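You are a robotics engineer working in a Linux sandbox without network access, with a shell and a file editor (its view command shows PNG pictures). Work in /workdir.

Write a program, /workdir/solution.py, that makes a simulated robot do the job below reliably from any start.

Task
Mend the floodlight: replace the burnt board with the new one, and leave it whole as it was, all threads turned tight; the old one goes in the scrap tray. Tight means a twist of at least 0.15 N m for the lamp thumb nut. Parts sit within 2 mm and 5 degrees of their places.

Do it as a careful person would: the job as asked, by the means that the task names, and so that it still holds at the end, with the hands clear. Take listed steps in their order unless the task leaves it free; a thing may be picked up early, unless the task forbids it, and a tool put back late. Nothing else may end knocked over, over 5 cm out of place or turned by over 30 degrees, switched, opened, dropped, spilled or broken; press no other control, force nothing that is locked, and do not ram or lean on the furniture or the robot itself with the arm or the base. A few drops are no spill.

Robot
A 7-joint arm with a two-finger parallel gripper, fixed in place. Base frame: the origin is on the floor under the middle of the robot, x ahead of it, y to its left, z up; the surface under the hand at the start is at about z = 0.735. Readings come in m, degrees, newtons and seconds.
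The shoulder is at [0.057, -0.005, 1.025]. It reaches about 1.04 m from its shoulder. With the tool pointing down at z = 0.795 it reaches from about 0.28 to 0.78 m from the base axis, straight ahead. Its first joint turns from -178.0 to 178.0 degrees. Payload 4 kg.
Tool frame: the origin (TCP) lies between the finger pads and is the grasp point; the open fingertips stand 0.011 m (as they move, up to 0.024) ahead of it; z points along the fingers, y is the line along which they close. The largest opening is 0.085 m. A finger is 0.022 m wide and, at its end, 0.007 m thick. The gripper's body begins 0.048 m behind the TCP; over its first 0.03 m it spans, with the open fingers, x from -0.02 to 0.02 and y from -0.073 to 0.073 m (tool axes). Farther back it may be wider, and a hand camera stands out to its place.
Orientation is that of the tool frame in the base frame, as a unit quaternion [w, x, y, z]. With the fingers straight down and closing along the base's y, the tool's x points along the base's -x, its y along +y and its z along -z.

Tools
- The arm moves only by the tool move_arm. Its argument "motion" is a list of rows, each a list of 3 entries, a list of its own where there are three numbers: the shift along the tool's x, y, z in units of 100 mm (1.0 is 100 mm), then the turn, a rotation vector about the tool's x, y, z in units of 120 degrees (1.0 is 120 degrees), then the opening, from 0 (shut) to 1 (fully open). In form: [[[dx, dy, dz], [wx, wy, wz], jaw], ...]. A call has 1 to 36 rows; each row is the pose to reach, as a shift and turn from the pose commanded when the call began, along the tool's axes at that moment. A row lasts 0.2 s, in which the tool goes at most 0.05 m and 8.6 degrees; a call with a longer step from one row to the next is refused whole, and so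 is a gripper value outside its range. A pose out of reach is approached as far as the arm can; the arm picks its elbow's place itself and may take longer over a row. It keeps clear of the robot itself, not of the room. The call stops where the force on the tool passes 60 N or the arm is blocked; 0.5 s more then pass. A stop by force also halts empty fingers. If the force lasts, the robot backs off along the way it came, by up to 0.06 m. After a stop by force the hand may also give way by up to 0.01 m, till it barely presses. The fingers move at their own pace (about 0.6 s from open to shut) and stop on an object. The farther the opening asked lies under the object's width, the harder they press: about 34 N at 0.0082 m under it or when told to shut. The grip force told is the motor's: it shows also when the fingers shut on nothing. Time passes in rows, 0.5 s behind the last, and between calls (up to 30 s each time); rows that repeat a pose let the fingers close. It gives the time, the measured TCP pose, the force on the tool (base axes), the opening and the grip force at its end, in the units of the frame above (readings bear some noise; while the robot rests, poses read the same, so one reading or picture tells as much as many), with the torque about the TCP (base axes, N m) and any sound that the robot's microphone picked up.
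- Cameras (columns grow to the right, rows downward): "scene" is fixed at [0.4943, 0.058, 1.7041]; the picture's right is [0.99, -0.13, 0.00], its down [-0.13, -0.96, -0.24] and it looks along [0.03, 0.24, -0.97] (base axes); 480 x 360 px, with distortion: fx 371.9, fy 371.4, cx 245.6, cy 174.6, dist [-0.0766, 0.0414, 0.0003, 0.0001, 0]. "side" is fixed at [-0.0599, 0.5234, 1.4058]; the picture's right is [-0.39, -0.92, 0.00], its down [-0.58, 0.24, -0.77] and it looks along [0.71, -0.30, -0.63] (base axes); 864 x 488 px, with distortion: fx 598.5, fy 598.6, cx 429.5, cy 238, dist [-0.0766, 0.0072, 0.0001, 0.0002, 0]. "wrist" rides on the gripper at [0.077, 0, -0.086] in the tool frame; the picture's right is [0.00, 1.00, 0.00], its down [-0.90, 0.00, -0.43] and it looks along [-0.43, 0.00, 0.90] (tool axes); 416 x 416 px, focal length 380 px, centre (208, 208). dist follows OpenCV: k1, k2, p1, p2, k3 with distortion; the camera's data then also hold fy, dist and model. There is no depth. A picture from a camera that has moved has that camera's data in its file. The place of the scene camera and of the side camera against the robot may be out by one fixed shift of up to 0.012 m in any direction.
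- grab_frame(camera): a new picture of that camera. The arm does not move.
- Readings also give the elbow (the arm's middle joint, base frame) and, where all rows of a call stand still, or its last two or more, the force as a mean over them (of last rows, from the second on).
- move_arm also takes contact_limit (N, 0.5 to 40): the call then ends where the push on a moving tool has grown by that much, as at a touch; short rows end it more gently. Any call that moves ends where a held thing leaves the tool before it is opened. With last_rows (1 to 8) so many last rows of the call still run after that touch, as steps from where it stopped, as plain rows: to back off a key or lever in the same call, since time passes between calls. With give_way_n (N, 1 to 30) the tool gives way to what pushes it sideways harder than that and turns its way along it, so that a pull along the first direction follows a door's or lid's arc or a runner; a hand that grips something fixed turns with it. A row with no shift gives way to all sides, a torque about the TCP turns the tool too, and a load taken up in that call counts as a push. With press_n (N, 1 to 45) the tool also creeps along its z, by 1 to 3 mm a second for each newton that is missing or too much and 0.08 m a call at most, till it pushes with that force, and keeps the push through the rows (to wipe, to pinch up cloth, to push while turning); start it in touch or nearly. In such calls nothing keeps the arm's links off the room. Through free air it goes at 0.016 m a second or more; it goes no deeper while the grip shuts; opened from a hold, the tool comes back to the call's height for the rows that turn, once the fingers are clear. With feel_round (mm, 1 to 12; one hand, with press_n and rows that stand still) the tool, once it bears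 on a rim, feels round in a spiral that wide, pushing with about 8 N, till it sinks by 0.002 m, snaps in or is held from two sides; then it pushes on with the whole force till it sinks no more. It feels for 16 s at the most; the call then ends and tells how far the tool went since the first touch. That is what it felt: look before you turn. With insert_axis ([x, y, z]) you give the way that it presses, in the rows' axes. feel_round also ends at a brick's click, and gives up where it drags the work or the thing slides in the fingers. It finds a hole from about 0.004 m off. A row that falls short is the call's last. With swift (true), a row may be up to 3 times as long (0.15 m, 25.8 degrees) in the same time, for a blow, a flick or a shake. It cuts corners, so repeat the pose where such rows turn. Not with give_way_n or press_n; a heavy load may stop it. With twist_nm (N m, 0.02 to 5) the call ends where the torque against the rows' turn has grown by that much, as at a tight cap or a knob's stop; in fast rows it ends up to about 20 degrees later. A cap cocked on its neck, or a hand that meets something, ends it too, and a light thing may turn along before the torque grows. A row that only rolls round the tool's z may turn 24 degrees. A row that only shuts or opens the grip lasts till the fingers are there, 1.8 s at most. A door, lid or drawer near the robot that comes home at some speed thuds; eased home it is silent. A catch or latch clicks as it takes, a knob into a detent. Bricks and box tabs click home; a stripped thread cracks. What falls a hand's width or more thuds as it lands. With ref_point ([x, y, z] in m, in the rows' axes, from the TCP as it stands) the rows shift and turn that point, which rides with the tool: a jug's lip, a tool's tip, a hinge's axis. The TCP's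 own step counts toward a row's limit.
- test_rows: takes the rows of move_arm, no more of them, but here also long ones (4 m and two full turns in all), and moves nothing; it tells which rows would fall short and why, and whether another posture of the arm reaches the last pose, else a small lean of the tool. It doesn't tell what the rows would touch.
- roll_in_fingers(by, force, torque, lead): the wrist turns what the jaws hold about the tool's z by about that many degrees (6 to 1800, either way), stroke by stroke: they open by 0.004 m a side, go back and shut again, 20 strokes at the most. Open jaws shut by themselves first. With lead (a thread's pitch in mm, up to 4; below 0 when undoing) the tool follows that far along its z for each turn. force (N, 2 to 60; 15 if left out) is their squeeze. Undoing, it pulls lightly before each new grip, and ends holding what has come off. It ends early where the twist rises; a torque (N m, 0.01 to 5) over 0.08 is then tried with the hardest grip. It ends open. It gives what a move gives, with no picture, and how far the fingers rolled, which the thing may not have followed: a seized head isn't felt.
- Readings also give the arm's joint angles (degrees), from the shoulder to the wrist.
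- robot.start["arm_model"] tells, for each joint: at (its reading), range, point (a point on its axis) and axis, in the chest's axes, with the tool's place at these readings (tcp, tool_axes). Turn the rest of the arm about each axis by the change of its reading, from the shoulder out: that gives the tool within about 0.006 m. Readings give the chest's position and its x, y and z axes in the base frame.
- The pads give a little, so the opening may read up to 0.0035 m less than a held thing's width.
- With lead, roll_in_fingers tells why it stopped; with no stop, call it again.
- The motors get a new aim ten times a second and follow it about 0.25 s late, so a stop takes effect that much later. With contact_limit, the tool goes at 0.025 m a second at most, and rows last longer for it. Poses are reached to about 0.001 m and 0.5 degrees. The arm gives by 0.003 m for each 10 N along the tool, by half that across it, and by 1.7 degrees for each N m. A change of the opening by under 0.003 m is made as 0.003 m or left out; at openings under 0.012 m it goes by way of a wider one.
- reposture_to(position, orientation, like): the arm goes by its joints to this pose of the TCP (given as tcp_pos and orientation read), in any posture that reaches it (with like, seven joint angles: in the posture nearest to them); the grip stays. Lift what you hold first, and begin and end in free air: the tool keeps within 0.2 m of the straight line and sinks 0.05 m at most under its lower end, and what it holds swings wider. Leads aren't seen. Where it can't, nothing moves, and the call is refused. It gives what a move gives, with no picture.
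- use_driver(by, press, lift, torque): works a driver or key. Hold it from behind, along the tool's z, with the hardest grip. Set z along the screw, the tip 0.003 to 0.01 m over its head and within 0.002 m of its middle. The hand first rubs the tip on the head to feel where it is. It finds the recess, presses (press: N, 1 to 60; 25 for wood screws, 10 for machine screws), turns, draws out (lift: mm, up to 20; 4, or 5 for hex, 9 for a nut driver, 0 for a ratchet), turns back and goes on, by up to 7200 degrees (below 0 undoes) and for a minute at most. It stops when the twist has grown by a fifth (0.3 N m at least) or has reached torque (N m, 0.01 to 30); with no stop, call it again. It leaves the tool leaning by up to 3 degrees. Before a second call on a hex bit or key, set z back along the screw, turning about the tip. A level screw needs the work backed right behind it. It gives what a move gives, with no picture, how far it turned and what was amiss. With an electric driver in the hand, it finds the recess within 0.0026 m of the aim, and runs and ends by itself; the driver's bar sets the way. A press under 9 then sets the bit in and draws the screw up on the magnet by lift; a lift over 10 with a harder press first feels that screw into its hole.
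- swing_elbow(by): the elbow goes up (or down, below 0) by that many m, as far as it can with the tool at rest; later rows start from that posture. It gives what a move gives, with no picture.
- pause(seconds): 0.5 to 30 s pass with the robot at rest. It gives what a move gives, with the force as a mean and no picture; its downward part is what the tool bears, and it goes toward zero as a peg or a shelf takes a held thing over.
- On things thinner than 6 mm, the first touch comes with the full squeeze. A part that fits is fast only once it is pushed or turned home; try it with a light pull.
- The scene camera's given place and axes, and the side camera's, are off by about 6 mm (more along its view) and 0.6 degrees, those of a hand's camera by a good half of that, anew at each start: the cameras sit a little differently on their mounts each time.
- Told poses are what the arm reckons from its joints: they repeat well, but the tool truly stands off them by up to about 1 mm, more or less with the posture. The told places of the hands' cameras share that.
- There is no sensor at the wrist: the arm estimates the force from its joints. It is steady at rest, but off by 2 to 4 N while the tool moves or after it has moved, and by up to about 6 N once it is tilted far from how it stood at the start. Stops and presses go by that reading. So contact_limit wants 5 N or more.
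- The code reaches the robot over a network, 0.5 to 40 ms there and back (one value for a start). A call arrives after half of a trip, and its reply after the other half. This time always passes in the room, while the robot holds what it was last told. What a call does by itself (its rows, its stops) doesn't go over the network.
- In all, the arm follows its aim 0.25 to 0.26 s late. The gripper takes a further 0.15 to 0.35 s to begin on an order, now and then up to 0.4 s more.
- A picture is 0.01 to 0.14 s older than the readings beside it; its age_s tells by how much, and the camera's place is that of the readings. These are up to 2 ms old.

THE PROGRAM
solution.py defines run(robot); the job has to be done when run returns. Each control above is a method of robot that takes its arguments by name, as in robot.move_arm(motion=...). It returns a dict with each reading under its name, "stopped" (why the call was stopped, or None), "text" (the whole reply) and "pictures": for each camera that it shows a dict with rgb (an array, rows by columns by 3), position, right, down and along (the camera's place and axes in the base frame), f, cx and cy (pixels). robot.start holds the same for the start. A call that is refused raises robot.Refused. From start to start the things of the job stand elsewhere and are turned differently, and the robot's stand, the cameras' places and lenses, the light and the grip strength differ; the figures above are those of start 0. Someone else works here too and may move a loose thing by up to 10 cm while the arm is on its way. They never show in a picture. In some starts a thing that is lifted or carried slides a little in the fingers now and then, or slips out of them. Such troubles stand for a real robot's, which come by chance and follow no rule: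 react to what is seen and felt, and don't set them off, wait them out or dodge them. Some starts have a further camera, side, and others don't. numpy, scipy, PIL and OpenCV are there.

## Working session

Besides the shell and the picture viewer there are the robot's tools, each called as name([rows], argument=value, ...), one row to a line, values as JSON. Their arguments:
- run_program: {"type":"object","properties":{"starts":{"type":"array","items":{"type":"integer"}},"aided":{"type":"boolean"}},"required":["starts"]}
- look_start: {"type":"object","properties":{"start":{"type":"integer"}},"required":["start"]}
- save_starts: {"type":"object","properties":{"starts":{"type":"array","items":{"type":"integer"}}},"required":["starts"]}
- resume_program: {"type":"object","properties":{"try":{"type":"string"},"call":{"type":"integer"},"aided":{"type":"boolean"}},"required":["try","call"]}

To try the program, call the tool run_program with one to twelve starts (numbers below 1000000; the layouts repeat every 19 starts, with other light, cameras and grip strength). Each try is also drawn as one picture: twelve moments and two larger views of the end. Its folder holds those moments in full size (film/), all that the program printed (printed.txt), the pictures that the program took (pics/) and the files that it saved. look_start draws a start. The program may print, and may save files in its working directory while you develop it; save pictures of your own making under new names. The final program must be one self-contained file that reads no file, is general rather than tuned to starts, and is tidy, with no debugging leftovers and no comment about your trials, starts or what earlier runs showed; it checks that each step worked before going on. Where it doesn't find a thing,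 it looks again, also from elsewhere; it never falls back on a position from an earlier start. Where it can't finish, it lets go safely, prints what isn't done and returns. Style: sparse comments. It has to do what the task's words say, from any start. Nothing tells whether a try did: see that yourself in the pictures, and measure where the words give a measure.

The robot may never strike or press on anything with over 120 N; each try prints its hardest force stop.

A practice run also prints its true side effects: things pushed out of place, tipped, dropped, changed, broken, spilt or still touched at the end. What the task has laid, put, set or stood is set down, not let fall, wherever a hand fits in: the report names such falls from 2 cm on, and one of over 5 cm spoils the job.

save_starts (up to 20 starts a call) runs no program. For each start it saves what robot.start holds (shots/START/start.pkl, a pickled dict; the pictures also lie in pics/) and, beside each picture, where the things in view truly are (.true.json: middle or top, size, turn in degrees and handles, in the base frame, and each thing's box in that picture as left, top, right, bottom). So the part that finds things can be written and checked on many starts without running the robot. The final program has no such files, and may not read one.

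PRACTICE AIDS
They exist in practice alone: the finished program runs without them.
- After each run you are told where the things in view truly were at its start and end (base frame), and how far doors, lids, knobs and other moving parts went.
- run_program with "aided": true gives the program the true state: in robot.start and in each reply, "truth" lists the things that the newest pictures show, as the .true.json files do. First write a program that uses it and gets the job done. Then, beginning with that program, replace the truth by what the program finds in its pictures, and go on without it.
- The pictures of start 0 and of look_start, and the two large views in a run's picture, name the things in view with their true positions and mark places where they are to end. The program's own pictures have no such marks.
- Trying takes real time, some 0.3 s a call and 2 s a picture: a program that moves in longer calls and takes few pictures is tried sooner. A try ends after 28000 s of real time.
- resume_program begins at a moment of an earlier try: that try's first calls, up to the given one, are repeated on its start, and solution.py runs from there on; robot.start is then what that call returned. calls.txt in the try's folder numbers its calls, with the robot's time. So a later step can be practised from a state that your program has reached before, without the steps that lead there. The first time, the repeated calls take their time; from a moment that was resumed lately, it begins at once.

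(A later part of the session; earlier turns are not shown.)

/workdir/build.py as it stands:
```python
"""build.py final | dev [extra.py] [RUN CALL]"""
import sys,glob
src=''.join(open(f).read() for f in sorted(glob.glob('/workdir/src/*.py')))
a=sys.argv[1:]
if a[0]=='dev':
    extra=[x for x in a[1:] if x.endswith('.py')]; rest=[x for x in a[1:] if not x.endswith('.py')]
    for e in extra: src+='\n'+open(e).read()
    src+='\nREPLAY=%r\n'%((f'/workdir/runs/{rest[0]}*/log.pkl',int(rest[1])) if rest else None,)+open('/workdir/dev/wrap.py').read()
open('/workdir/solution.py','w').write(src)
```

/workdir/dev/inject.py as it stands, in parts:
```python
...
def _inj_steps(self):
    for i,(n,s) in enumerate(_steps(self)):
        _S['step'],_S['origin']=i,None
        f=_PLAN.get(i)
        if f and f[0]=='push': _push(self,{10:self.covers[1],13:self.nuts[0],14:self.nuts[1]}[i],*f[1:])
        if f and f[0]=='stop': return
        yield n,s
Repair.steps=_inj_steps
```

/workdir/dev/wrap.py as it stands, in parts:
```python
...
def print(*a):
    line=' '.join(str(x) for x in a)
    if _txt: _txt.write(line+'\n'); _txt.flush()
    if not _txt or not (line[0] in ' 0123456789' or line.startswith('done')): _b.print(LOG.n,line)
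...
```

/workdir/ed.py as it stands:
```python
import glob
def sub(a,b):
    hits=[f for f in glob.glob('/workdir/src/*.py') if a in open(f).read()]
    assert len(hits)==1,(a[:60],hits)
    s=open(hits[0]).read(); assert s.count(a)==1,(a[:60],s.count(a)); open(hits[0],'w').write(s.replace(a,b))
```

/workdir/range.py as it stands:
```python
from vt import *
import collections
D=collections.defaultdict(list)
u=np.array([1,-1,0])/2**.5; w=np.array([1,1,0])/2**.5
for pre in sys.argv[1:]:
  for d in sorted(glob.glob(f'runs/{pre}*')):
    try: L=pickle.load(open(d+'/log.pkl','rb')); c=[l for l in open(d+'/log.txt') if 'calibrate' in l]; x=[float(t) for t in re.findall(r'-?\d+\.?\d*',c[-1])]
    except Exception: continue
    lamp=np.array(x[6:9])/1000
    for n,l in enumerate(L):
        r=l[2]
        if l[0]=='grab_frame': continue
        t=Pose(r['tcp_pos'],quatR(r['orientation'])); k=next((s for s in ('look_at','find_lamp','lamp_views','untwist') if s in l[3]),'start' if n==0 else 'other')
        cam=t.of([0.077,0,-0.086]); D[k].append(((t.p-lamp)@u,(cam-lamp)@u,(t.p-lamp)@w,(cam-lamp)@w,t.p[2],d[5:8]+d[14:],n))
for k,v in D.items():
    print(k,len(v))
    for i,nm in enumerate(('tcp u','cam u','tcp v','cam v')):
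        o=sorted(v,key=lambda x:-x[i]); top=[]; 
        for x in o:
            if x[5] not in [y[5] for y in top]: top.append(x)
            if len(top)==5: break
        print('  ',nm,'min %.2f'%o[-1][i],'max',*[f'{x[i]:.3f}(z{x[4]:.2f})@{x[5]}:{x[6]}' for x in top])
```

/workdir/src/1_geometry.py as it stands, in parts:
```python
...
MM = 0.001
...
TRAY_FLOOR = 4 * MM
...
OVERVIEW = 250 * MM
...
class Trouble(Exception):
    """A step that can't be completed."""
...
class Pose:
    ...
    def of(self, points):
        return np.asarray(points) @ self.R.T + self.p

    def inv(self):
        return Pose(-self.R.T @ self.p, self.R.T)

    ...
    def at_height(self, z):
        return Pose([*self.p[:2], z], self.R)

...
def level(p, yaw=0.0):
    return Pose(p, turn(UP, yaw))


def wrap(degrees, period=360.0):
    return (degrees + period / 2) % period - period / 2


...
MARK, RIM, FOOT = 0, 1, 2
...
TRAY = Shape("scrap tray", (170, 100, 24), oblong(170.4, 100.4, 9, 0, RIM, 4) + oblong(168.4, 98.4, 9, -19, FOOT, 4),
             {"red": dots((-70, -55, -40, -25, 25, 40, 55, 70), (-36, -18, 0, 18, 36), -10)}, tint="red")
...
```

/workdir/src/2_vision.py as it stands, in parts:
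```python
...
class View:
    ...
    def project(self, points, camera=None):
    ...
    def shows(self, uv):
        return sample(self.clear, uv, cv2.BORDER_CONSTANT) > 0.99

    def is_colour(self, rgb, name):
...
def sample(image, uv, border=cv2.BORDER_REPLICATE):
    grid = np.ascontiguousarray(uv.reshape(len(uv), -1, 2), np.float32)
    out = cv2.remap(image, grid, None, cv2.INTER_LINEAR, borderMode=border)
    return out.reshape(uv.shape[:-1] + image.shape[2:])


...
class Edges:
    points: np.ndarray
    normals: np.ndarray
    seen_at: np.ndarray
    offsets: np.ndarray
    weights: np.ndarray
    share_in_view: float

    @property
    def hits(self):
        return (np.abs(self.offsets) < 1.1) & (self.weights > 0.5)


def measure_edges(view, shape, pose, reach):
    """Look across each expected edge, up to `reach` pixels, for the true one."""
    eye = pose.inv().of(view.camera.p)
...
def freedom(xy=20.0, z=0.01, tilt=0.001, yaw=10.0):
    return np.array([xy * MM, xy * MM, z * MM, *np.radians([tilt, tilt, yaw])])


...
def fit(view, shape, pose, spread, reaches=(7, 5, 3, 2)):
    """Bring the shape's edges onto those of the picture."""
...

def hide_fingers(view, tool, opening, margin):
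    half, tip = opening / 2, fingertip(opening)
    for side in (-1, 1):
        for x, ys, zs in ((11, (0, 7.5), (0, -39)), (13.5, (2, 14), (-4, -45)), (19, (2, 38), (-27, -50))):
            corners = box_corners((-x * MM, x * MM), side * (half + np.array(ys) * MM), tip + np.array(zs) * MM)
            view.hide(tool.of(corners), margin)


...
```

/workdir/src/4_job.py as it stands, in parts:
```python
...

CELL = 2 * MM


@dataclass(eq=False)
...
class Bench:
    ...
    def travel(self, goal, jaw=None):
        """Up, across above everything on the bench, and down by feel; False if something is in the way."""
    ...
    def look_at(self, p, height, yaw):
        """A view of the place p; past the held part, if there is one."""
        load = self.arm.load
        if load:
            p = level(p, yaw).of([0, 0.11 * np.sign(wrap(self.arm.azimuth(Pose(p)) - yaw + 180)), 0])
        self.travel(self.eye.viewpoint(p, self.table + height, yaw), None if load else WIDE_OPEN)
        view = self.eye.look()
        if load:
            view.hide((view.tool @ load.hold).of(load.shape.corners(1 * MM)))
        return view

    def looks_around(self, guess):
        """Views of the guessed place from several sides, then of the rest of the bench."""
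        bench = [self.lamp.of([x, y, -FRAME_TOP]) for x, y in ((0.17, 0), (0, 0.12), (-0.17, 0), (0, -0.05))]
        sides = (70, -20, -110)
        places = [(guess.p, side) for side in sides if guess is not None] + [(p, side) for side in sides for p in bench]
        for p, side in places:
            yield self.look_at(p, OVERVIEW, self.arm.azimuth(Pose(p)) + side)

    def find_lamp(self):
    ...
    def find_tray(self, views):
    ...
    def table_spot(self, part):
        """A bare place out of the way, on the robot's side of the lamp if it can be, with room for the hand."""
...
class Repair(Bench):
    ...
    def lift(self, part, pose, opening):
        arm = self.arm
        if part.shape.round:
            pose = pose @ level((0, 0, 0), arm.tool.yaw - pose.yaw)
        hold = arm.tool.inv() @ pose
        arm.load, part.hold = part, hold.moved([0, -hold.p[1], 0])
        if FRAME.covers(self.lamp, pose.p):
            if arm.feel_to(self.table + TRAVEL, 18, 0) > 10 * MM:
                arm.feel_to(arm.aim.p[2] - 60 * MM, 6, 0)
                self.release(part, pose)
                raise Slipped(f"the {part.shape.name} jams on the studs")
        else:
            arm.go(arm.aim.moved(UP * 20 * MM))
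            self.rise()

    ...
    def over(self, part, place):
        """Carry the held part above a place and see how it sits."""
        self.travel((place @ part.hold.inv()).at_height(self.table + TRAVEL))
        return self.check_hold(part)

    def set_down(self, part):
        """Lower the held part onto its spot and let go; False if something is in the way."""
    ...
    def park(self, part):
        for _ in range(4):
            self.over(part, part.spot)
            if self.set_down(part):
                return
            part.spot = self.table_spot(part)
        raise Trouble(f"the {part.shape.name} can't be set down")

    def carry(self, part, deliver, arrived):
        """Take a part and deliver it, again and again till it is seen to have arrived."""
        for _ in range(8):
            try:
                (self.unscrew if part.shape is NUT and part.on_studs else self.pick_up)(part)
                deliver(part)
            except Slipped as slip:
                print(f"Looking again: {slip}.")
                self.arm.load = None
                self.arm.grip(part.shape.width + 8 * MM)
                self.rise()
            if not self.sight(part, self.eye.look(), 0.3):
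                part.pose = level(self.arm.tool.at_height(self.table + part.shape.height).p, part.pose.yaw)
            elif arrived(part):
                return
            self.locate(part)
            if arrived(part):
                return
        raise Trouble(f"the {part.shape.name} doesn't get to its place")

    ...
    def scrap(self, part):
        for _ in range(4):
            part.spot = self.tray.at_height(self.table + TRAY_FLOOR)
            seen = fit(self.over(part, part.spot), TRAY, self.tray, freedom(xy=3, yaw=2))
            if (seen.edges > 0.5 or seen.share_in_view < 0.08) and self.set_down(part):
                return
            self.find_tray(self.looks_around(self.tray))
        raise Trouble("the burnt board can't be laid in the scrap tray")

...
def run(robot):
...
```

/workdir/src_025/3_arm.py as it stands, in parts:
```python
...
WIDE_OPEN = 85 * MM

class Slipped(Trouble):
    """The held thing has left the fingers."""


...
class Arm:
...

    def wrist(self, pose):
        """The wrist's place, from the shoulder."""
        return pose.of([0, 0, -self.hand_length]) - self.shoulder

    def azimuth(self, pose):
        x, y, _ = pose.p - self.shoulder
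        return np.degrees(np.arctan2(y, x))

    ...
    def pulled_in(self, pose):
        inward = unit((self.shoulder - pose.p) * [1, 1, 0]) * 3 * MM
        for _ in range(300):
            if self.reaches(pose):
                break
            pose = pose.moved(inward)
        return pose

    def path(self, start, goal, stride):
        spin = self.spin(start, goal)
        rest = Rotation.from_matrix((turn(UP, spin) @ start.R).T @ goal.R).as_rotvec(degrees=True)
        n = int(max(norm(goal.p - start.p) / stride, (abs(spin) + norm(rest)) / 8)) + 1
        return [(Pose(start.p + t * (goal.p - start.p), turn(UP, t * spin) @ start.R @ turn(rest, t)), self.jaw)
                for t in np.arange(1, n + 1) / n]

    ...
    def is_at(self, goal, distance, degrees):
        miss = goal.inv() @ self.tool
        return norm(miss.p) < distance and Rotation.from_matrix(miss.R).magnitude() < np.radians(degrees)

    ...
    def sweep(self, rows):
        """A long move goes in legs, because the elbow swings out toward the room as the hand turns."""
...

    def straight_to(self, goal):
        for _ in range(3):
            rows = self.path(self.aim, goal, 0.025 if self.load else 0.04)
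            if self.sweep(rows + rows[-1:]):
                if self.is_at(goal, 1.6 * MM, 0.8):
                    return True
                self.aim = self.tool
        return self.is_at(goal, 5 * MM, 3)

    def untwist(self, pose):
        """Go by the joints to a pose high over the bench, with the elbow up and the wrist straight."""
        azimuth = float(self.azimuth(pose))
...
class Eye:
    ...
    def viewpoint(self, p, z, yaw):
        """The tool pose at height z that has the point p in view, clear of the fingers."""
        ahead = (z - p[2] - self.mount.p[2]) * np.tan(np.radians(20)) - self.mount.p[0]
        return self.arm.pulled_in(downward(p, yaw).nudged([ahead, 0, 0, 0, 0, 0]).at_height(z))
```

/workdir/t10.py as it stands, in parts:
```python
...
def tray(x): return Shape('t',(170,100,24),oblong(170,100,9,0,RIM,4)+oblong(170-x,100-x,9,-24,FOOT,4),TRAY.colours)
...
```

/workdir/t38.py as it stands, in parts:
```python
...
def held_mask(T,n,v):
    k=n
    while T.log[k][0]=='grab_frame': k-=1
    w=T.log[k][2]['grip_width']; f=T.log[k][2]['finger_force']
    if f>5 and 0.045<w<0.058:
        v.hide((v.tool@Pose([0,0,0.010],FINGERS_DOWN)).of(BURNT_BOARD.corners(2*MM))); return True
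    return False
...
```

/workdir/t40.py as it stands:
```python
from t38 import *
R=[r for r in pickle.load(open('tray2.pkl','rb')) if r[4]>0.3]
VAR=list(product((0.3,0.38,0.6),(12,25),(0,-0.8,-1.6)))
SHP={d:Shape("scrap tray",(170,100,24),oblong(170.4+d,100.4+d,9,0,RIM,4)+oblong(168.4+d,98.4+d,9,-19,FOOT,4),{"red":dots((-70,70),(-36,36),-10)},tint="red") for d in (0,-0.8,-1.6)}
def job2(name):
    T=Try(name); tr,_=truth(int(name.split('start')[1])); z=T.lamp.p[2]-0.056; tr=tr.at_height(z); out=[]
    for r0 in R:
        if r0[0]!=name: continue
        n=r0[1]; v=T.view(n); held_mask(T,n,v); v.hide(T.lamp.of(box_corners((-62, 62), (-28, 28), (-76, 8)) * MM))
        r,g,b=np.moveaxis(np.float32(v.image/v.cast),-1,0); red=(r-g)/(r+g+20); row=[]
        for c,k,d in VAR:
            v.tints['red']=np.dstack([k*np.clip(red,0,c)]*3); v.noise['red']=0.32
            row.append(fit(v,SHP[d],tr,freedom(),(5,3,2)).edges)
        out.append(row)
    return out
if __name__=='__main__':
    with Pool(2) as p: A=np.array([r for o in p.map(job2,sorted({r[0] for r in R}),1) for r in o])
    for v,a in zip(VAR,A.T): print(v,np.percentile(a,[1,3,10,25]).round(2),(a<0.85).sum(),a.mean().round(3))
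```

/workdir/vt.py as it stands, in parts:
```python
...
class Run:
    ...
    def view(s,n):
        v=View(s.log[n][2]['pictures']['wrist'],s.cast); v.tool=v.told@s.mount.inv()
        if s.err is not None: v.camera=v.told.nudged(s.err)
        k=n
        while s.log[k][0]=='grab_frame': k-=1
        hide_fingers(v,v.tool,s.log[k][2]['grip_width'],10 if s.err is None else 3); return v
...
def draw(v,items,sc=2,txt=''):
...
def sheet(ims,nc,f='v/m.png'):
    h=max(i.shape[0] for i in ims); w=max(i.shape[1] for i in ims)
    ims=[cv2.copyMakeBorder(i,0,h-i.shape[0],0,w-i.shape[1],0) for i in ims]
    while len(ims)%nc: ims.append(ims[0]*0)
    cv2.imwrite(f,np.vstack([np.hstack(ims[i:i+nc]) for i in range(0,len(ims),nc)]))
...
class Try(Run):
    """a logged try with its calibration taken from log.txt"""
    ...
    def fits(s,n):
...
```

```bash
cd /workdir; cat > t41.py <<'EOF'
from vt import *
from t38 import held_mask
from multiprocessing import Pool
import os
cv2.setNumThreads(1)
def wrong(view, tray, d=6):
    rim = TRAY.roles == RIM
    out=[]
    for side in (-1, 1):
        uv = view.project(tray.of(TRAY.points[rim] + side * d * MM * TRAY.normals[rim]))
        shown = view.shows(uv)
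        red = view.is_colour(sample(view.soft, uv), "red")
        out += [int(shown.sum()), int((shown & (red == (side > 0))).sum())]
    return out
def job(name):
    out=[]
    try: T=Try(name)
    except Exception as e: return out
    for n in T.pics:
        if 'scrap>over' not in T.log[n][3]: continue
        v=T.view(n); held_mask(T,n,v)
        f=[p for s,p in T.fits(n) if s is TRAY]
        if not f: continue
        # the pose that the program believed: under the board
        tr=f[0]
        row=[wrong(v,tr)]
        for dx,dy in ((0,5),(0,-5),(0,10),(0,-10),(0,15),(0,30),(0,-60),(0,100),(15,0),(-15,0),(30,0),(-30,0),(60,0),(-60,0)):
            row.append(wrong(v,tr@level((dx*MM,dy*MM,0))))
        out.append((name,n,row))
    return out
if __name__=='__main__':
    names=[os.path.basename(os.path.dirname(f)) for f in sorted(glob.glob('runs/*/log.txt')) if os.path.basename(os.path.dirname(f))[:3]>='010' and '013_start53' not in f]
    with Pool(min(6,os.cpu_count())) as p: R=[r for o in p.map(job,names,1) for r in o]
    pickle.dump(R,open('tray3.pkl','wb'))
    A=np.array([r[2] for r in R]); print(A.shape)
    for r in R:
        a=r[2][0]
        if a[1]+a[3]>2 or a[0]+a[2]<30: print(r[0],r[1],a)
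    w=A[...,1]+A[...,3]; s=A[...,0]+A[...,2]
    for k,d in enumerate([(0,0),(0,5),(0,-5),(0,10),(0,-10),(0,15),(0,30),(0,-60),(0,100),(15,0),(-15,0),(30,0),(-30,0),(60,0),(-60,0)]):
        print(d,'shown',np.percentile(s[:,k],[0,50]),'wrong',np.percentile(w[:,k],[0,10,50,90,100]),'flag',(w[:,k]>5+0.05*s[:,k]).mean().round(2))
EOF
time python3 t41.py
```

```text
(50, 15, 4)
021_start61 182 [45, 32, 66, 0]
022_start61 194 [45, 33, 66, 0]
(0, 0) shown [59. 76.] wrong [ 0.  0.  0.  0. 33.] flag 0.04
(0, 5) shown [59. 85.] wrong [ 0.   0.   0.   1.2 44. ] flag 0.08
(0, -5) shown [60. 84.] wrong [ 0.   0.   0.  15.1 33. ] flag 0.12
(0, 10) shown [81. 88.] wrong [15.  16.9 18.  28.  47. ] flag 1.0
(0, -10) shown [65. 85.] wrong [15.  15.9 17.  19.  43. ] flag 1.0
(0, 15) shown [ 81. 106.] wrong [17.  19.9 39.5 42.  66. ] flag 1.0
(0, 30) shown [105.  111.5] wrong [44. 45. 47. 49. 67.] flag 1.0
(0, -60) shown [75.  89.5] wrong [46.  48.  53.  58.1 65. ] flag 1.0
(0, 100) shown [26.  32.5] wrong [26.  29.  32.  52.1 56. ] flag 1.0
(15, 0) shown [34. 48.] wrong [ 0.  0.  2.  4. 40.] flag 0.06
(-15, 0) shown [62.  82.5] wrong [ 0. 31. 31. 31. 31.] flag 0.98
(30, 0) shown [34. 50.] wrong [ 0.  0.  2.  4. 31.] flag 0.04
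(-30, 0) shown [31.  67.5] wrong [ 1. 31. 31. 31. 31.] flag 0.98
(60, 0) shown [14. 48.] wrong [ 0.   0.   2.   4.1 10. ] flag 0.04
(-60, 0) shown [0. 0.] wrong [0. 0. 0. 0. 2.] flag 0.0
real	0m9.222s
user	0m8.204s
sys	0m6.415s
```

```bash
cd /workdir; grep -n -A12 "scrap>over>check_hold" runs/022_start61/log.txt | cut -c1-200 | head -60; ls runs/022_start61; grep -i "tray" runs/022_start61/*.txt | grep -v "^runs/022_start61/log.txt" | head
```

```text
304:194 PIC scrap>over>check_hold
305-      fit burnt board [675.4 371.8 860. ] y28.8 t2.3 e0.81 c1.00 v0.89
306-      HOLD [-1.07  0.33  9.64] [-0.8  0.7  0. ] was [-0.76  0.   10.88] [-0.4  0.1  0.1]
307-      fit scrap tray [673.9 370.9 759.2] y29.0 t0.0 e0.17 c1.00 v0.34
308-195 look_at>travel>go t485.4 [605.1 381.5 939.1] F [-0.6, 0.1, 0.2] w52.0/36 j 38 56 14 36 -12 88 41  
309-196 look_at>travel>go t487.0 [558.9 387.  985. ] F [-1.8, -1.0, 0.8] w52.0/36 j 40 48 9 42 -6 89 66  
310-197 PIC find_tray>looks_around>look_at
311-      detect scrap tray 0.6s [655.1 358.1 759.2] y28.8 t0.0 e0.79 c1.00 v0.44 | [745.7 407.9 759.2] y28.6 t0.0 e0.72 c1.00 v0.46
312-198 look_at>travel>go t489.8 [632.4 308.  985.3] F [-1.2, 0.9, 0.1] w52.0/35 j 33 52 17 34 -13 93 25  
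313-199 look_at>travel>go t491.5 [684.4 251.1 985. ] F [-1.5, -0.6, -0.1] w52.0/36 j 25 60 21 19 -18 101 -6  
314-200 PIC find_tray>looks_around>look_at
315-      detect scrap tray 0.6s [667.6 361.9 759.2] y27.6 t0.0 e0.83 c1.00 v0.65 | [687.6 356.7 759.2] y28.8 t0.0 e0.65 c0.90 v0.48
316-201 over>travel>go t494.4 [668.1 363.3 869.7] F [-1.6, -1.1, 0.9] w52.0/35 j 33 69 20 19 -20 92 0  
317:202 PIC scrap>over>check_hold
318-      fit burnt board [668.4 363.5 860.5] y27.4 t0.7 e0.83 c1.00 v0.89
319-      HOLD [-1.07  0.33  9.63] [-0.8  0.7  0. ] was [-1.07  0.33  9.64] [-0.8  0.7  0. ]
320-      fit scrap tray [666.3 364.7 759.2] y26.6 t0.0 e0.44 c1.00 v0.34
321-203 look_at>travel>go t496.3 [598.9 372.3 938.8] F [-0.4, -0.8, -0.1] w52.0/36 j 39 54 14 39 -12 87 41  
322-204 look_at>travel>go t497.9 [551.9 378.7 985.2] F [-0.6, -0.5, 0.2] w52.0/36 j 41 46 11 46 -8 86 67  
323-205 PIC find_tray>looks_around>look_at
324-      detect scrap tray 0.8s [733.9 401.6 759.2] y29.0 t0.0 e0.73 c1.00 v0.44 | [664.3 363.  759.2] y28.8 t0.0 e0.73 c1.00 v0.33
325-206 look_at>travel>go t500.6 [630.4 301.3 984.8] F [-1.1, 0.2, 0.3] w52.0/35 j 33 52 19 36 -15 92 26  
326-207 look_at>travel>go t502.4 [685.5 246.1 984.2] F [-0.5, 0.0, -0.4] w52.0/36 j 25 59 23 20 -20 101 -6  
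327-208 PIC find_tray>looks_around>look_at
328-      detect scrap tray 0.7s [668.3 361.1 759.2] y27.2 t0.0 e0.73 c1.00 v0.59 | [687.8 356.7 759.2] y28.8 t0.0 e0.59 c0.91 v0.48
329-209 over>travel>go t505.4 [669.  363.1 869.9] F [-1.5, -0.5, 0.9] w52.0/35 j 33 69 20 19 -20 92 0  
330:210 PIC scrap>over>check_hold
331-      fit burnt board [669.  362.7 860.3] y27.0 t0.6 e0.83 c1.00 v0.89
332-      HOLD [-1.07  0.35  9.63] [-0.8  0.7  0.1] was [-1.07  0.33  9.63] [-0.8  0.7  0. ]
333-      fit scrap tray [668.4 362.7 759.2] y28.7 t0.0 e0.82 c1.00 v0.35
334-211 set_down>travel>go t506.4 [669.1 363.1 870.3] F [-1.5, -0.5, 0.9] w52.0/36 j 33 69 20 19 -20 92 0  
335-212 set_down>travel>feel_to t510.1 [668.7 362.7 796.4] F [-1.2, -0.8, 0.3] w52.0/35 j 35 71 23 29 -22 81 3  
336-213 scrap>set_down>feel_to t514.2 [669.1 362.9 760.1] F [-1.1, -0.6, 2.5] w52.0/36 j 35 73 22 30 -22 77 3 | stopped in row 15: CONTACT 
337-214 scrap>set_down>feel_to t515.7 [669.3 362.9 759.9] F [-2.2, -0.4, 7.1] w52.0/35 j 35 73 22 30 -22 77 3  
338-215 set_down>release>grip t517.3 [669.2 362.8 759.8] F [-0.5, -0.6, 2.0] w60.0/0 j 35 73 22 31 -22 77 3  
339-216 release>rise>go t518.8 [669.6 362.  870.6] F [-0.5, -2.5, 1.3] w60.0/0 j 33 70 22 18 -21 93 0  
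340-217 PIC 
341-      fit burnt board [668.5 362.4 742. ] y27.2 t0.7 e0.94 c1.00 v1.00
342-      fit burnt board [668.6 362.4 742.2] y27.2 t0.0 e0.94 c1.00 v1.00
calls.txt
film
film.png
log.pkl
log.txt
pics
printed.txt
solution.py
```

```bash
cd /workdir; cat > t42.py <<'EOF'
from vt import *
from t38 import held_mask
ims=[]
for name,n in (('022_start61',194),('033_start290',174)):
    T=Try(name); v=T.view(n); held_mask(T,n,v)
    ims.append(draw(v,[(s,p) for s,p in T.fits(n) if s is TRAY][:1],sc=1.5 if 0 else 1,txt=name))
sheet(ims,2)
EOF
python3 t42.py
```

```text
(no output)
```

View /workdir/v/m.png

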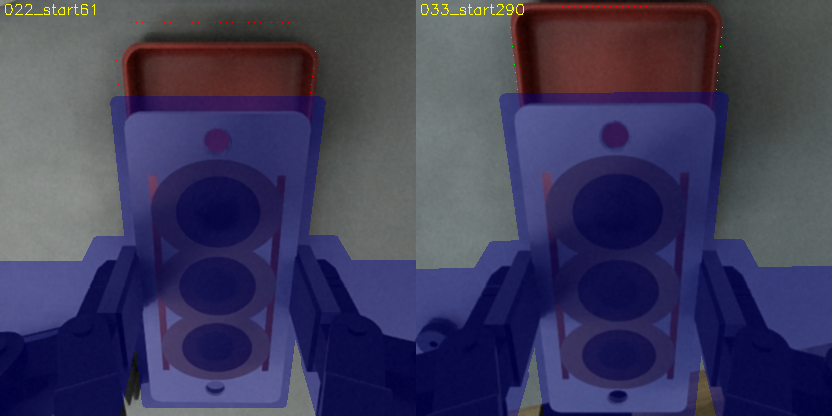

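```bash
cd /workdir; grep -h " | " runs/0[1-9]*/log.txt | grep -v detect | grep -v CONTACT | sed 's/.* | //; s/{.*//; s/[0-9.]\+/N/g' | sort | uniq -c | sort -rn | cut -c1-260; echo; grep -E "passed its limit|was blocked" runs/0[1-9]*/log.txt | cut -c1-210
```

```text
    125 the twist at the wrist rose to the torque asked for 
     26 stopped in row N: the held thing left the tool; the commanded pose is now the measured one 
      5 it turns too hard, or the strokes slip, at about N N m 
      3 stopped in row N: the force on the tool passed its limit at N N (the readings are from after the stop); the commanded pose is now the measured one 
      2 stopped in row N: the arm was blocked (upper arm on something outside); the commanded pose is now the measured one 
      1 stopped in row N: the arm was blocked (hand on something outside); the commanded pose is now the measured one 

runs/013_start51/log.txt:275 _inj_steps>_push>_inj_run t596.5 [533.4 320.6 770. ] F [0.1, 0.8, -0.6] w0.0/28 j 17 51 -26 88 29 37 -10 | stopped in row 22: the arm was blocked (hand on something outside); the co
runs/021_start59/log.txt:339 look_at>travel>go t692.6 [405.1 152.3 877.6] F [-4.1, 2.9, 0.2] w85.3/0 j -23 58 -89 113 62 78 90 | stopped in row 9: the arm was blocked (upper arm on something outside); the comma
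runs/021_start59/log.txt:341 look_at>travel>go t696.4 [405.9 152.4 875.3] F [-1.8, -1.0, 0.0] w85.3/0 j -23 58 -89 113 62 77 94 | stopped in row 2: the arm was blocked (upper arm on something outside); the comm
runs/033_start290/log.txt:179 look_at>travel>go t432.3 [563.9 114.7 984.1] F [1.4, -0.4, -2.0] w51.8/27 j 30 32 30 77 -16 74 10 | stopped in row 6: the force on the tool passed its limit at 60 N (the readings a
runs/033_start290/log.txt:189 set_down>travel>go t442.6 [570.2 123.1 981.9] F [-2.9, 4.7, 2.4] w51.8/27 j 16 29 5 78 -3 68 -2 | stopped in row 3: the force on the tool passed its limit at 60 N (the readings are
runs/033_start290/log.txt:190 set_down>travel>go t443.2 [571.8 122.3 982.7] F [1.0, -1.1, -1.6] w51.8/28 j 16 30 5 77 -3 69 -3 | stopped in row 1: the force on the tool passed its limit at 60 N (the readings ar
```

```bash
cd /workdir; python3 - <<'EOF'
import re,glob
rows=[]
for f in sorted(glob.glob('runs/0[1-9]*/log.txt')):
    for l in open(f):
        m=re.match(r'(\d+) (\S*go) t\S+ \[.*?\] F \[(.*?)\]',l)
        if m:
            F=[float(x) for x in m[3].split(',')]
            rows.append((sum(x*x for x in F)**.5,f,m[1],m[2]))
rows.sort(reverse=True); print(len(rows))
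for r in rows[:22]: print(r)
EOF
cp -r src src_033
python3 - <<'EOF'
from ed import sub
sub('''class Slipped(Trouble):
    """The held thing has left the fingers."""
''','''class Mishap(Trouble):
    """A part has to be looked for and taken afresh."""


class Blocked(Trouble):
    """The arm has met something in what was taken for free air."""
''')
import glob,re
for f in glob.glob('src/*.py'):
    s=open(f).read(); s=s.replace('except Slipped as slip:','except Mishap as mishap:').replace('Looking again: {slip}.','Looking again: {mishap}.').replace('Slipped(','Mishap('); open(f,'w').write(s)
sub('''    def straight_to(self, goal):
        for _ in range(3):
            rows = self.path(self.aim, goal, 0.025 if self.load else 0.04)
            if self.sweep(rows + rows[-1:]):
                if self.is_at(goal, 1.6 * MM, 0.8):
''','''    def straight_to(self, goal):
        start = self.aim
        for _ in range(3):
            rows = self.path(self.aim, goal, 0.025 if self.load else 0.04)
            ran = self.sweep(rows + rows[-1:])
            if self.bumped:
                self.run(self.path(self.aim, start, 0.025))
                raise Blocked("something is in the arm's way")
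            if ran:
                if self.is_at(goal, 1.6 * MM, 0.8):
''')
sub('''    def wrist(self, pose):
''','''    @property
    def bumped(self):
        stop = self.reply["stopped"] or ""
        return "passed its limit" in stop or "was blocked" in stop or norm(self.reply["contact_force"]) > 20

    def wrist(self, pose):
''')
sub('''        """A view of the place p; past the held part, if there is one."""
        load = self.arm.load
        if load:
            p = level(p, yaw).of([0, 0.11 * np.sign(wrap(self.arm.azimuth(Pose(p)) - yaw + 180)), 0])
        self.travel(self.eye.viewpoint(p, self.table + height, yaw), None if load else WIDE_OPEN)
''','''        """A view of the place p, taken from over the bench."""
        load, goal = self.arm.load, self.eye.viewpoint(p, self.table + height, yaw)
        inside = self.lamp.of(np.clip(self.lamp.inv().of(goal.p), -BENCH_ROOM, BENCH_ROOM))
        self.travel(self.arm.pulled_in(Pose(inside, goal.R)), None if load else WIDE_OPEN)
''')
sub('''CELL = 2 * MM
''','''CELL = 2 * MM
BENCH_ROOM = np.array([0.22, 0.2, np.inf])  # how far from the lamp the hand looks around, clear of the walls
''')
sub('''            yield self.look_at(p, OVERVIEW, self.arm.azimuth(Pose(p)) + side)
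''','''            with suppress(Blocked):
                yield self.look_at(p, OVERVIEW, self.arm.azimuth(Pose(p)) + side)
''')
sub('''        for _ in range(4):
            part.spot = self.tray.at_height(self.table + TRAY_FLOOR)
            seen = fit(self.over(part, part.spot), TRAY, self.tray, freedom(xy=3, yaw=2))
            if (seen.edges > 0.5 or seen.share_in_view < 0.08) and self.set_down(part):
                return
            self.find_tray(self.looks_around(self.tray))
        raise Trouble("the burnt board can't be laid in the scrap tray")
''','''        part.spot = self.tray.at_height(self.table + TRAY_FLOOR)
        if not (tray_still_at(self.over(part, part.spot), self.tray) and self.set_down(part)):
            part.spot = self.table_spot(part)
            self.park(part)
            raise Mishap("the scrap tray isn't where it was seen")
''')
sub('''def hide_fingers(view, tool, opening, margin):''','''def tray_still_at(view, pose):
    """As far as the view shows it, there is red just inside the tray's rim and none just outside."""
    points, normals = TRAY.points[TRAY.roles == RIM], TRAY.normals[TRAY.roles == RIM]
    uv = view.project(pose.of(np.vstack([points - 6 * MM * normals, points + 6 * MM * normals])))
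    wrong = view.is_colour(sample(view.soft, uv), "red") != (np.arange(len(uv)) < len(points))
    shown = view.shows(uv)
    return wrong[shown].sum() < 6 + 0.05 * shown.sum()


def hide_fingers(view, tool, opening, margin):''')
EOF
grep -n "Slipped\|Mishap\|Blocked" src/*.py | cut -c1-150; python3 range.py 024 025 027 033
```

```text
6876
(46.08003906248344, 'runs/033_start290/log.txt', '188', 'look_at>travel>go')
(37.477860131016016, 'runs/033_start290/log.txt', '187', 'look_at>travel>go')
(33.34801343408629, 'runs/033_start290/log.txt', '184', 'look_at>travel>go')
(32.80807827349843, 'runs/033_start290/log.txt', '183', 'look_at>travel>go')
(32.42622395531123, 'runs/033_start290/log.txt', '182', 'look_at>travel>go')
(27.444671613994583, 'runs/033_start290/log.txt', '181', 'look_at>travel>go')
(25.37419949476239, 'runs/033_start290/log.txt', '186', 'look_at>travel>go')
(14.266744548074028, 'runs/033_start290/log.txt', '180', 'look_at>travel>go')
(6.021627686929839, 'runs/033_start290/log.txt', '189', 'set_down>travel>go')
(5.961543424315552, 'runs/017_start103/log.txt', '267', 'lift>rise>go')
(5.680668974689512, 'runs/027_start125/log.txt', '230', 'lift>rise>go')
(5.3535035257296695, 'runs/017_start103/log.txt', '203', 'release>rise>go')
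(5.243090691567332, 'runs/023_start109/log.txt', '183', 'pick_up>travel>go')
(5.2182372502599, 'runs/017_start103/log.txt', '177', 'over>travel>go')
(5.197114584074513, 'runs/017_start103/log.txt', '116', 'pick_up>travel>go')
(5.048762224545735, 'runs/017_start103/log.txt', '250', 'over>travel>go')
(5.033885179461287, 'runs/017_start103/log.txt', '92', 'set_down>travel>go')
(5.025932749251625, 'runs/021_start59/log.txt', '339', 'look_at>travel>go')
(5.008991914547278, 'runs/017_start103/log.txt', '248', 'pick_up>lift>go')
(4.996999099459595, 'runs/023_start109/log.txt', '335', 'pick_up>travel>go')
(4.992995093127972, 'runs/033_start242/log.txt', '61', 'over_stud>travel>go')
(4.952776998815916, 'runs/014_start58/log.txt', '268', 'lift>rise>go')
src/3_arm.py:7:class Mishap(Trouble):
src/3_arm.py:11:class Blocked(Trouble):
src/3_arm.py:139:                raise Mishap(f"the {lost.shape.name} slipped out of the fingers")
src/3_arm.py:177:                raise Blocked("something is in the arm's way")
src/4_job.py:91:            with suppress(Blocked):
src/4_job.py:467:                raise Mishap(f"the {part.shape.name} jams on the studs")
src/4_job.py:495:            raise Mishap(f"the {part.shape.name} sat askew in the fingers")
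src/4_job.py:535:            except Mishap as mishap:
src/4_job.py:565:            raise Mishap("the scrap tray isn't where it was seen")
src/4_job.py:605:            raise Mishap("the thumb nut isn't on its stud")
src/4_job.py:617:            raise Mishap("the thumb nut wasn't turned")
src/4_job.py:641:            raise Mishap("the fingers didn't get round the thumb nut")
src/4_job.py:706:            raise Mishap("the thumb nut had fallen over")
start 12
   tcp u min -0.36 max 0.290(z1.10)@033290:0 0.249(z1.09)@033277:0 0.232(z1.05)@027118:0 -0.004(z1.08)@027128:0 -0.144(z1.03)@033265:0
   cam u min -0.42 max 0.236(z1.10)@033290:0 0.194(z1.09)@033277:0 0.178(z1.05)@027118:0 -0.059(z1.08)@027128:0 -0.199(z1.03)@033265:0
   tcp v min -0.38 max -0.056(z1.03)@033265:0 -0.124(z1.08)@027128:0 -0.191(z1.07)@033286:0 -0.201(z1.11)@027124:0 -0.209(z1.10)@033290:0
   cam v min -0.43 max -0.110(z1.03)@033265:0 -0.178(z1.08)@027128:0 -0.245(z1.07)@033286:0 -0.255(z1.11)@027124:0 -0.263(z1.10)@033290:0
find_lamp 30
   tcp u min -0.36 max 0.291(z1.10)@033290:1 0.249(z1.09)@033277:1 0.233(z1.05)@027118:1 -0.004(z1.08)@027128:1 -0.032(z1.05)@033265:2
   cam u min -0.42 max 0.223(z1.10)@033290:1 0.189(z1.09)@033277:1 0.162(z1.05)@027118:1 -0.080(z1.08)@027128:1 -0.109(z1.05)@033265:2
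   tcp v min -0.30 max 0.006(z1.05)@027126:3 0.002(z1.11)@027125:2 0.001(z1.05)@027118:3 -0.000(z1.10)@033290:3 -0.001(z1.11)@027124:2
   cam v min -0.34 max 0.006(z1.05)@027126:3 0.002(z1.11)@027125:2 0.001(z1.05)@027118:3 0.000(z1.10)@033290:3 -0.001(z1.11)@027124:2
lamp_views 120
   tcp u min -0.00 max 0.005(z0.87)@027128:19 0.004(z0.87)@027125:16 0.004(z0.98)@033283:6 0.002(z0.87)@027126:14 0.002(z0.87)@033286:14
   cam u min -0.08 max 0.081(z0.87)@027128:13 0.081(z0.87)@027125:13 0.081(z0.87)@033283:12 0.079(z0.87)@027126:14 0.079(z0.87)@033286:14
   tcp v min -0.04 max 0.004(z0.99)@033265:7 0.003(z0.99)@027126:8 0.002(z0.87)@033242:15 0.001(z0.87)@027128:15 0.000(z0.87)@033277:16
   cam v min -0.04 max 0.081(z0.99)@033265:7 0.081(z0.99)@027126:8 0.078(z0.99)@033242:7 0.077(z0.87)@033277:16 0.077(z0.87)@027125:17
other 3132
   tcp u min -0.24 max 0.318(z0.98)@033290:190 0.217(z0.87)@033277:172 0.216(z0.80)@027125:175 0.211(z0.87)@033283:176 0.173(z0.87)@033286:184
   cam u min -0.32 max 0.364(z0.98)@033290:190 0.195(z0.87)@033286:184 0.190(z0.87)@033277:172 0.188(z0.87)@027125:172 0.185(z0.87)@027118:170
   tcp v min -0.19 max 0.138(z0.79)@027118:185 0.124(z0.76)@033286:202 0.111(z0.76)@027127:186 0.110(z0.87)@027126:191 0.103(z0.79)@027124:187
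   cam v min -0.19 max 0.188(z0.87)@027118:177 0.143(z0.76)@027125:177 0.142(z0.76)@033277:176 0.128(z0.76)@027127:186 0.117(z0.87)@033265:195
look_at 45
   tcp u min -0.22 max 0.323(z0.98)@033290:184 0.186(z0.94)@033283:178 0.177(z0.99)@033277:180 0.176(z0.99)@027125:181 0.151(z0.98)@033286:193
   cam u min -0.29 max 0.367(z0.98)@033290:184 0.120(z0.99)@033277:180 0.120(z0.99)@027125:181 0.110(z0.94)@033283:178 0.108(z0.94)@027127:179
   tcp v min -0.10 max 0.099(z0.94)@027118:179 0.083(z0.99)@027127:26 0.073(z0.98)@033286:28 0.066(z0.98)@027124:27 0.066(z0.99)@033265:197
   cam v min -0.12 max 0.167(z0.94)@027118:179 0.123(z0.99)@033265:197 0.113(z0.99)@033277:180 0.111(z0.99)@027125:181 0.100(z0.99)@027127:26
untwist 1
   tcp u min 0.32 max 0.323(z0.98)@033290:185
   cam u min 0.37 max 0.367(z0.98)@033290:185
   tcp v min -0.08 max -0.079(z0.98)@033290:185
   cam v min -0.02 max -0.020(z0.98)@033290:185
```

```bash
cd /workdir; for f in runs/0[1-9]*/log.txt; do n=$(grep -c "PIC find_lamp" $f); [ "$n" != 1 ] && echo $f $n; done; ls t3[3-7].py t40.py; head -30 t33.py; ls shots | wc -l
```

```text
runs/010_start10/log.txt 0
runs/010_start11/log.txt 0
runs/010_start12/log.txt 0
runs/010_start13/log.txt 0
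runs/010_start14/log.txt 0
runs/010_start15/log.txt 0
runs/010_start16/log.txt 0
runs/010_start18/log.txt 0
runs/010_start2/log.txt 0
runs/010_start6/log.txt 0
runs/010_start8/log.txt 0
runs/010_start9/log.txt 0
runs/011_start21/log.txt 0
runs/011_start27/log.txt 0
runs/011_start28/log.txt 0
runs/011_start30/log.txt 0
runs/011_start33/log.txt 0
runs/011_start37/log.txt 0
runs/012_start12/log.txt 0
runs/012_start28/log.txt 0
runs/012_start29/log.txt 0
runs/012_start33/log.txt 0
runs/012_start42/log.txt 0
runs/012_start44/log.txt 0
runs/013_start50/log.txt 0
runs/013_start51/log.txt 0
runs/013_start52/log.txt 0
runs/013_start53/log.txt 0
runs/013_start54/log.txt 0
runs/013_start55/log.txt 0
runs/014_start53/log.txt 0
runs/014_start56/log.txt 0
runs/014_start57/log.txt 0
runs/014_start58/log.txt 0
runs/014_start59/log.txt 0
runs/014_start60/log.txt 0
runs/015_start59/log.txt 0
runs/016_start53/log.txt 0
runs/016_start56/log.txt 0
runs/016_start57/log.txt 0
runs/016_start58/log.txt 0
runs/016_start59/log.txt 0
runs/016_start61/log.txt 0
runs/017_start100/log.txt 0
runs/017_start101/log.txt 0
runs/017_start102/log.txt 0
runs/017_start103/log.txt 0
runs/017_start104/log.txt 0
runs/017_start61/log.txt 0
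runs/018_start101/log.txt 0
runs/019_start101/log.txt 0
runs/020_start101/log.txt 0
runs/021_start53/log.txt 0
runs/021_start56/log.txt 0
runs/021_start57/log.txt 0
runs/021_start58/log.txt 0
runs/021_start59/log.txt 0
runs/021_start61/log.txt 0
runs/022_start101/log.txt 0
runs/022_start105/log.txt 0
runs/022_start106/log.txt 0
runs/022_start58/log.txt 0
runs/022_start59/log.txt 0
runs/022_start61/log.txt 0
runs/023_start107/log.txt 0
runs/023_start108/log.txt 0
runs/023_start109/log.txt 0
runs/023_start110/log.txt 0
runs/023_start111/log.txt 0
runs/023_start59/log.txt 0
runs/026_start118/log.txt 0
runs/027_start118/log.txt 0
runs/027_start124/log.txt 0
runs/027_start125/log.txt 0
runs/027_start126/log.txt 0
runs/027_start127/log.txt 0
runs/027_start128/log.txt 0
runs/033_start242/log.txt 0
runs/033_start265/log.txt 0
runs/033_start277/log.txt 0
runs/033_start283/log.txt 0
runs/033_start286/log.txt 0
runs/033_start290/log.txt 0
t33.py
t34.py
t35.py
t36.py
t37.py
t40.py
from vt import *
for name in ('017_start101','017_start103'):
    L=pickle.load(open(f'runs/{name}/log.pkl','rb'))
    class R: start=L[0][2]
    arm=Arm(R)
    out=[]
    for n,l in enumerate(L):
        if l[0] in ('swing_elbow','reposture_to'):
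            for k in (n-1,n):
                if 'elbow' not in L[k][2]: continue
                arm.reply=L[k][2]; w=arm.tool.of([0,0,-arm.hand_length])
                out.append(round(float(unit(np.cross(w-arm.shoulder,UP))@(np.array(arm.reply['elbow'])-arm.shoulder)),3))
            out.append('|')
    print(name,*out)
print(L[0][2]['arm_model']['range'])
119
```

```bash
cd /workdir; python3 - <<'EOF'
import glob,re,collections
c=collections.Counter()
for f in sorted(glob.glob('runs/0[1-9]*/log.txt')):
    n=0
    for l in open(f):
        if 'measure_lamp' in l or 'lamp_views' in l: break
        n+=' PIC' in l
    c[n]+=1
    if n!=1: print(f,n)
print(c)
EOF
grep -l "find_lamp\|LAMP" t*.py; cat t36.py | head -40
```

```text
runs/010_start11/log.txt 0
runs/010_start14/log.txt 0
runs/015_start59/log.txt 12
runs/018_start101/log.txt 0
runs/019_start101/log.txt 0
runs/020_start101/log.txt 10
Counter({1: 77, 0: 4, 12: 1, 10: 1})
t17.py
t29.py
t3.py
t34.py
t35.py
t38.py
t7.py
t8.py
import pickle,numpy as np
R=pickle.load(open('tray.pkl','rb'))
A=np.array([r[3:] for r in R],float)
held,vis,et,err,dy,e,c,sh,ends,sides,t=A.T
right=(err<6)&(np.abs(dy)<4)
print('true-pose e by visibility')
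for lo,hi in((0.08,.2),(.2,.35),(.35,.5),(.5,.7),(.7,1.01)):
    m=(vis>=lo)&(vis<hi)
    print(lo,hi,m.sum(),'e_true',np.percentile(et[m],[1,5,25,50]).round(2),'right',right[m].mean().round(2), 'held',held[m].sum())
for th,s0,en in((0.72,.55,0),(0.8,.3,6),(0.85,.3,8),(.8,.35,8),(.8,.4,8),(0.85,.25,6)):
    ok=(e>th)&(c>0.6)&(sh>s0)&(ends>=en)&(sides>=en)
    print(th,s0,en,'accepted',ok.sum(),'wrong',(ok&~right).sum(),'err',np.percentile(err[ok],[50,95,99]).round(1))
ok=(e>.8)&(c>0.6)&(sh>.3)&(ends>=6)&(sides>=6)
for r,o,g in zip(R,ok,right):
    if o and not g: print('WRONG',r[0],r[1],r[2][-25:],np.round(r[3:],2))
for r,o,v in zip(R,ok,vis):
    if not o and v>0.62: print('MISS',r[0],r[1],r[2][-25:],np.round(r[3:],2))
```

```bash
cd /workdir; python3 - <<'EOF'
s=open('dev/inject.py').read()
s=s.replace("        if f and f[0]=='stop': return\n","        if f and f[0]=='stop': return\n        if f and f[0]=='tray': print('INJECT tray',f); self.tray=self.tray@level((f[1]*MM,f[2]*MM,0),f[3])\n")
open('dev/inject.py','w').write(s)
EOF
echo '{"203":{"7":["tray",0,40,0]},"237":{"7":["tray",45,0,0]},"255":{"7":["tray",-70,-50,25]}}' > dev/plan.json; python3 build.py dev dev/inject.py; python3 -m py_compile solution.py
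```

```text
(no output)
```

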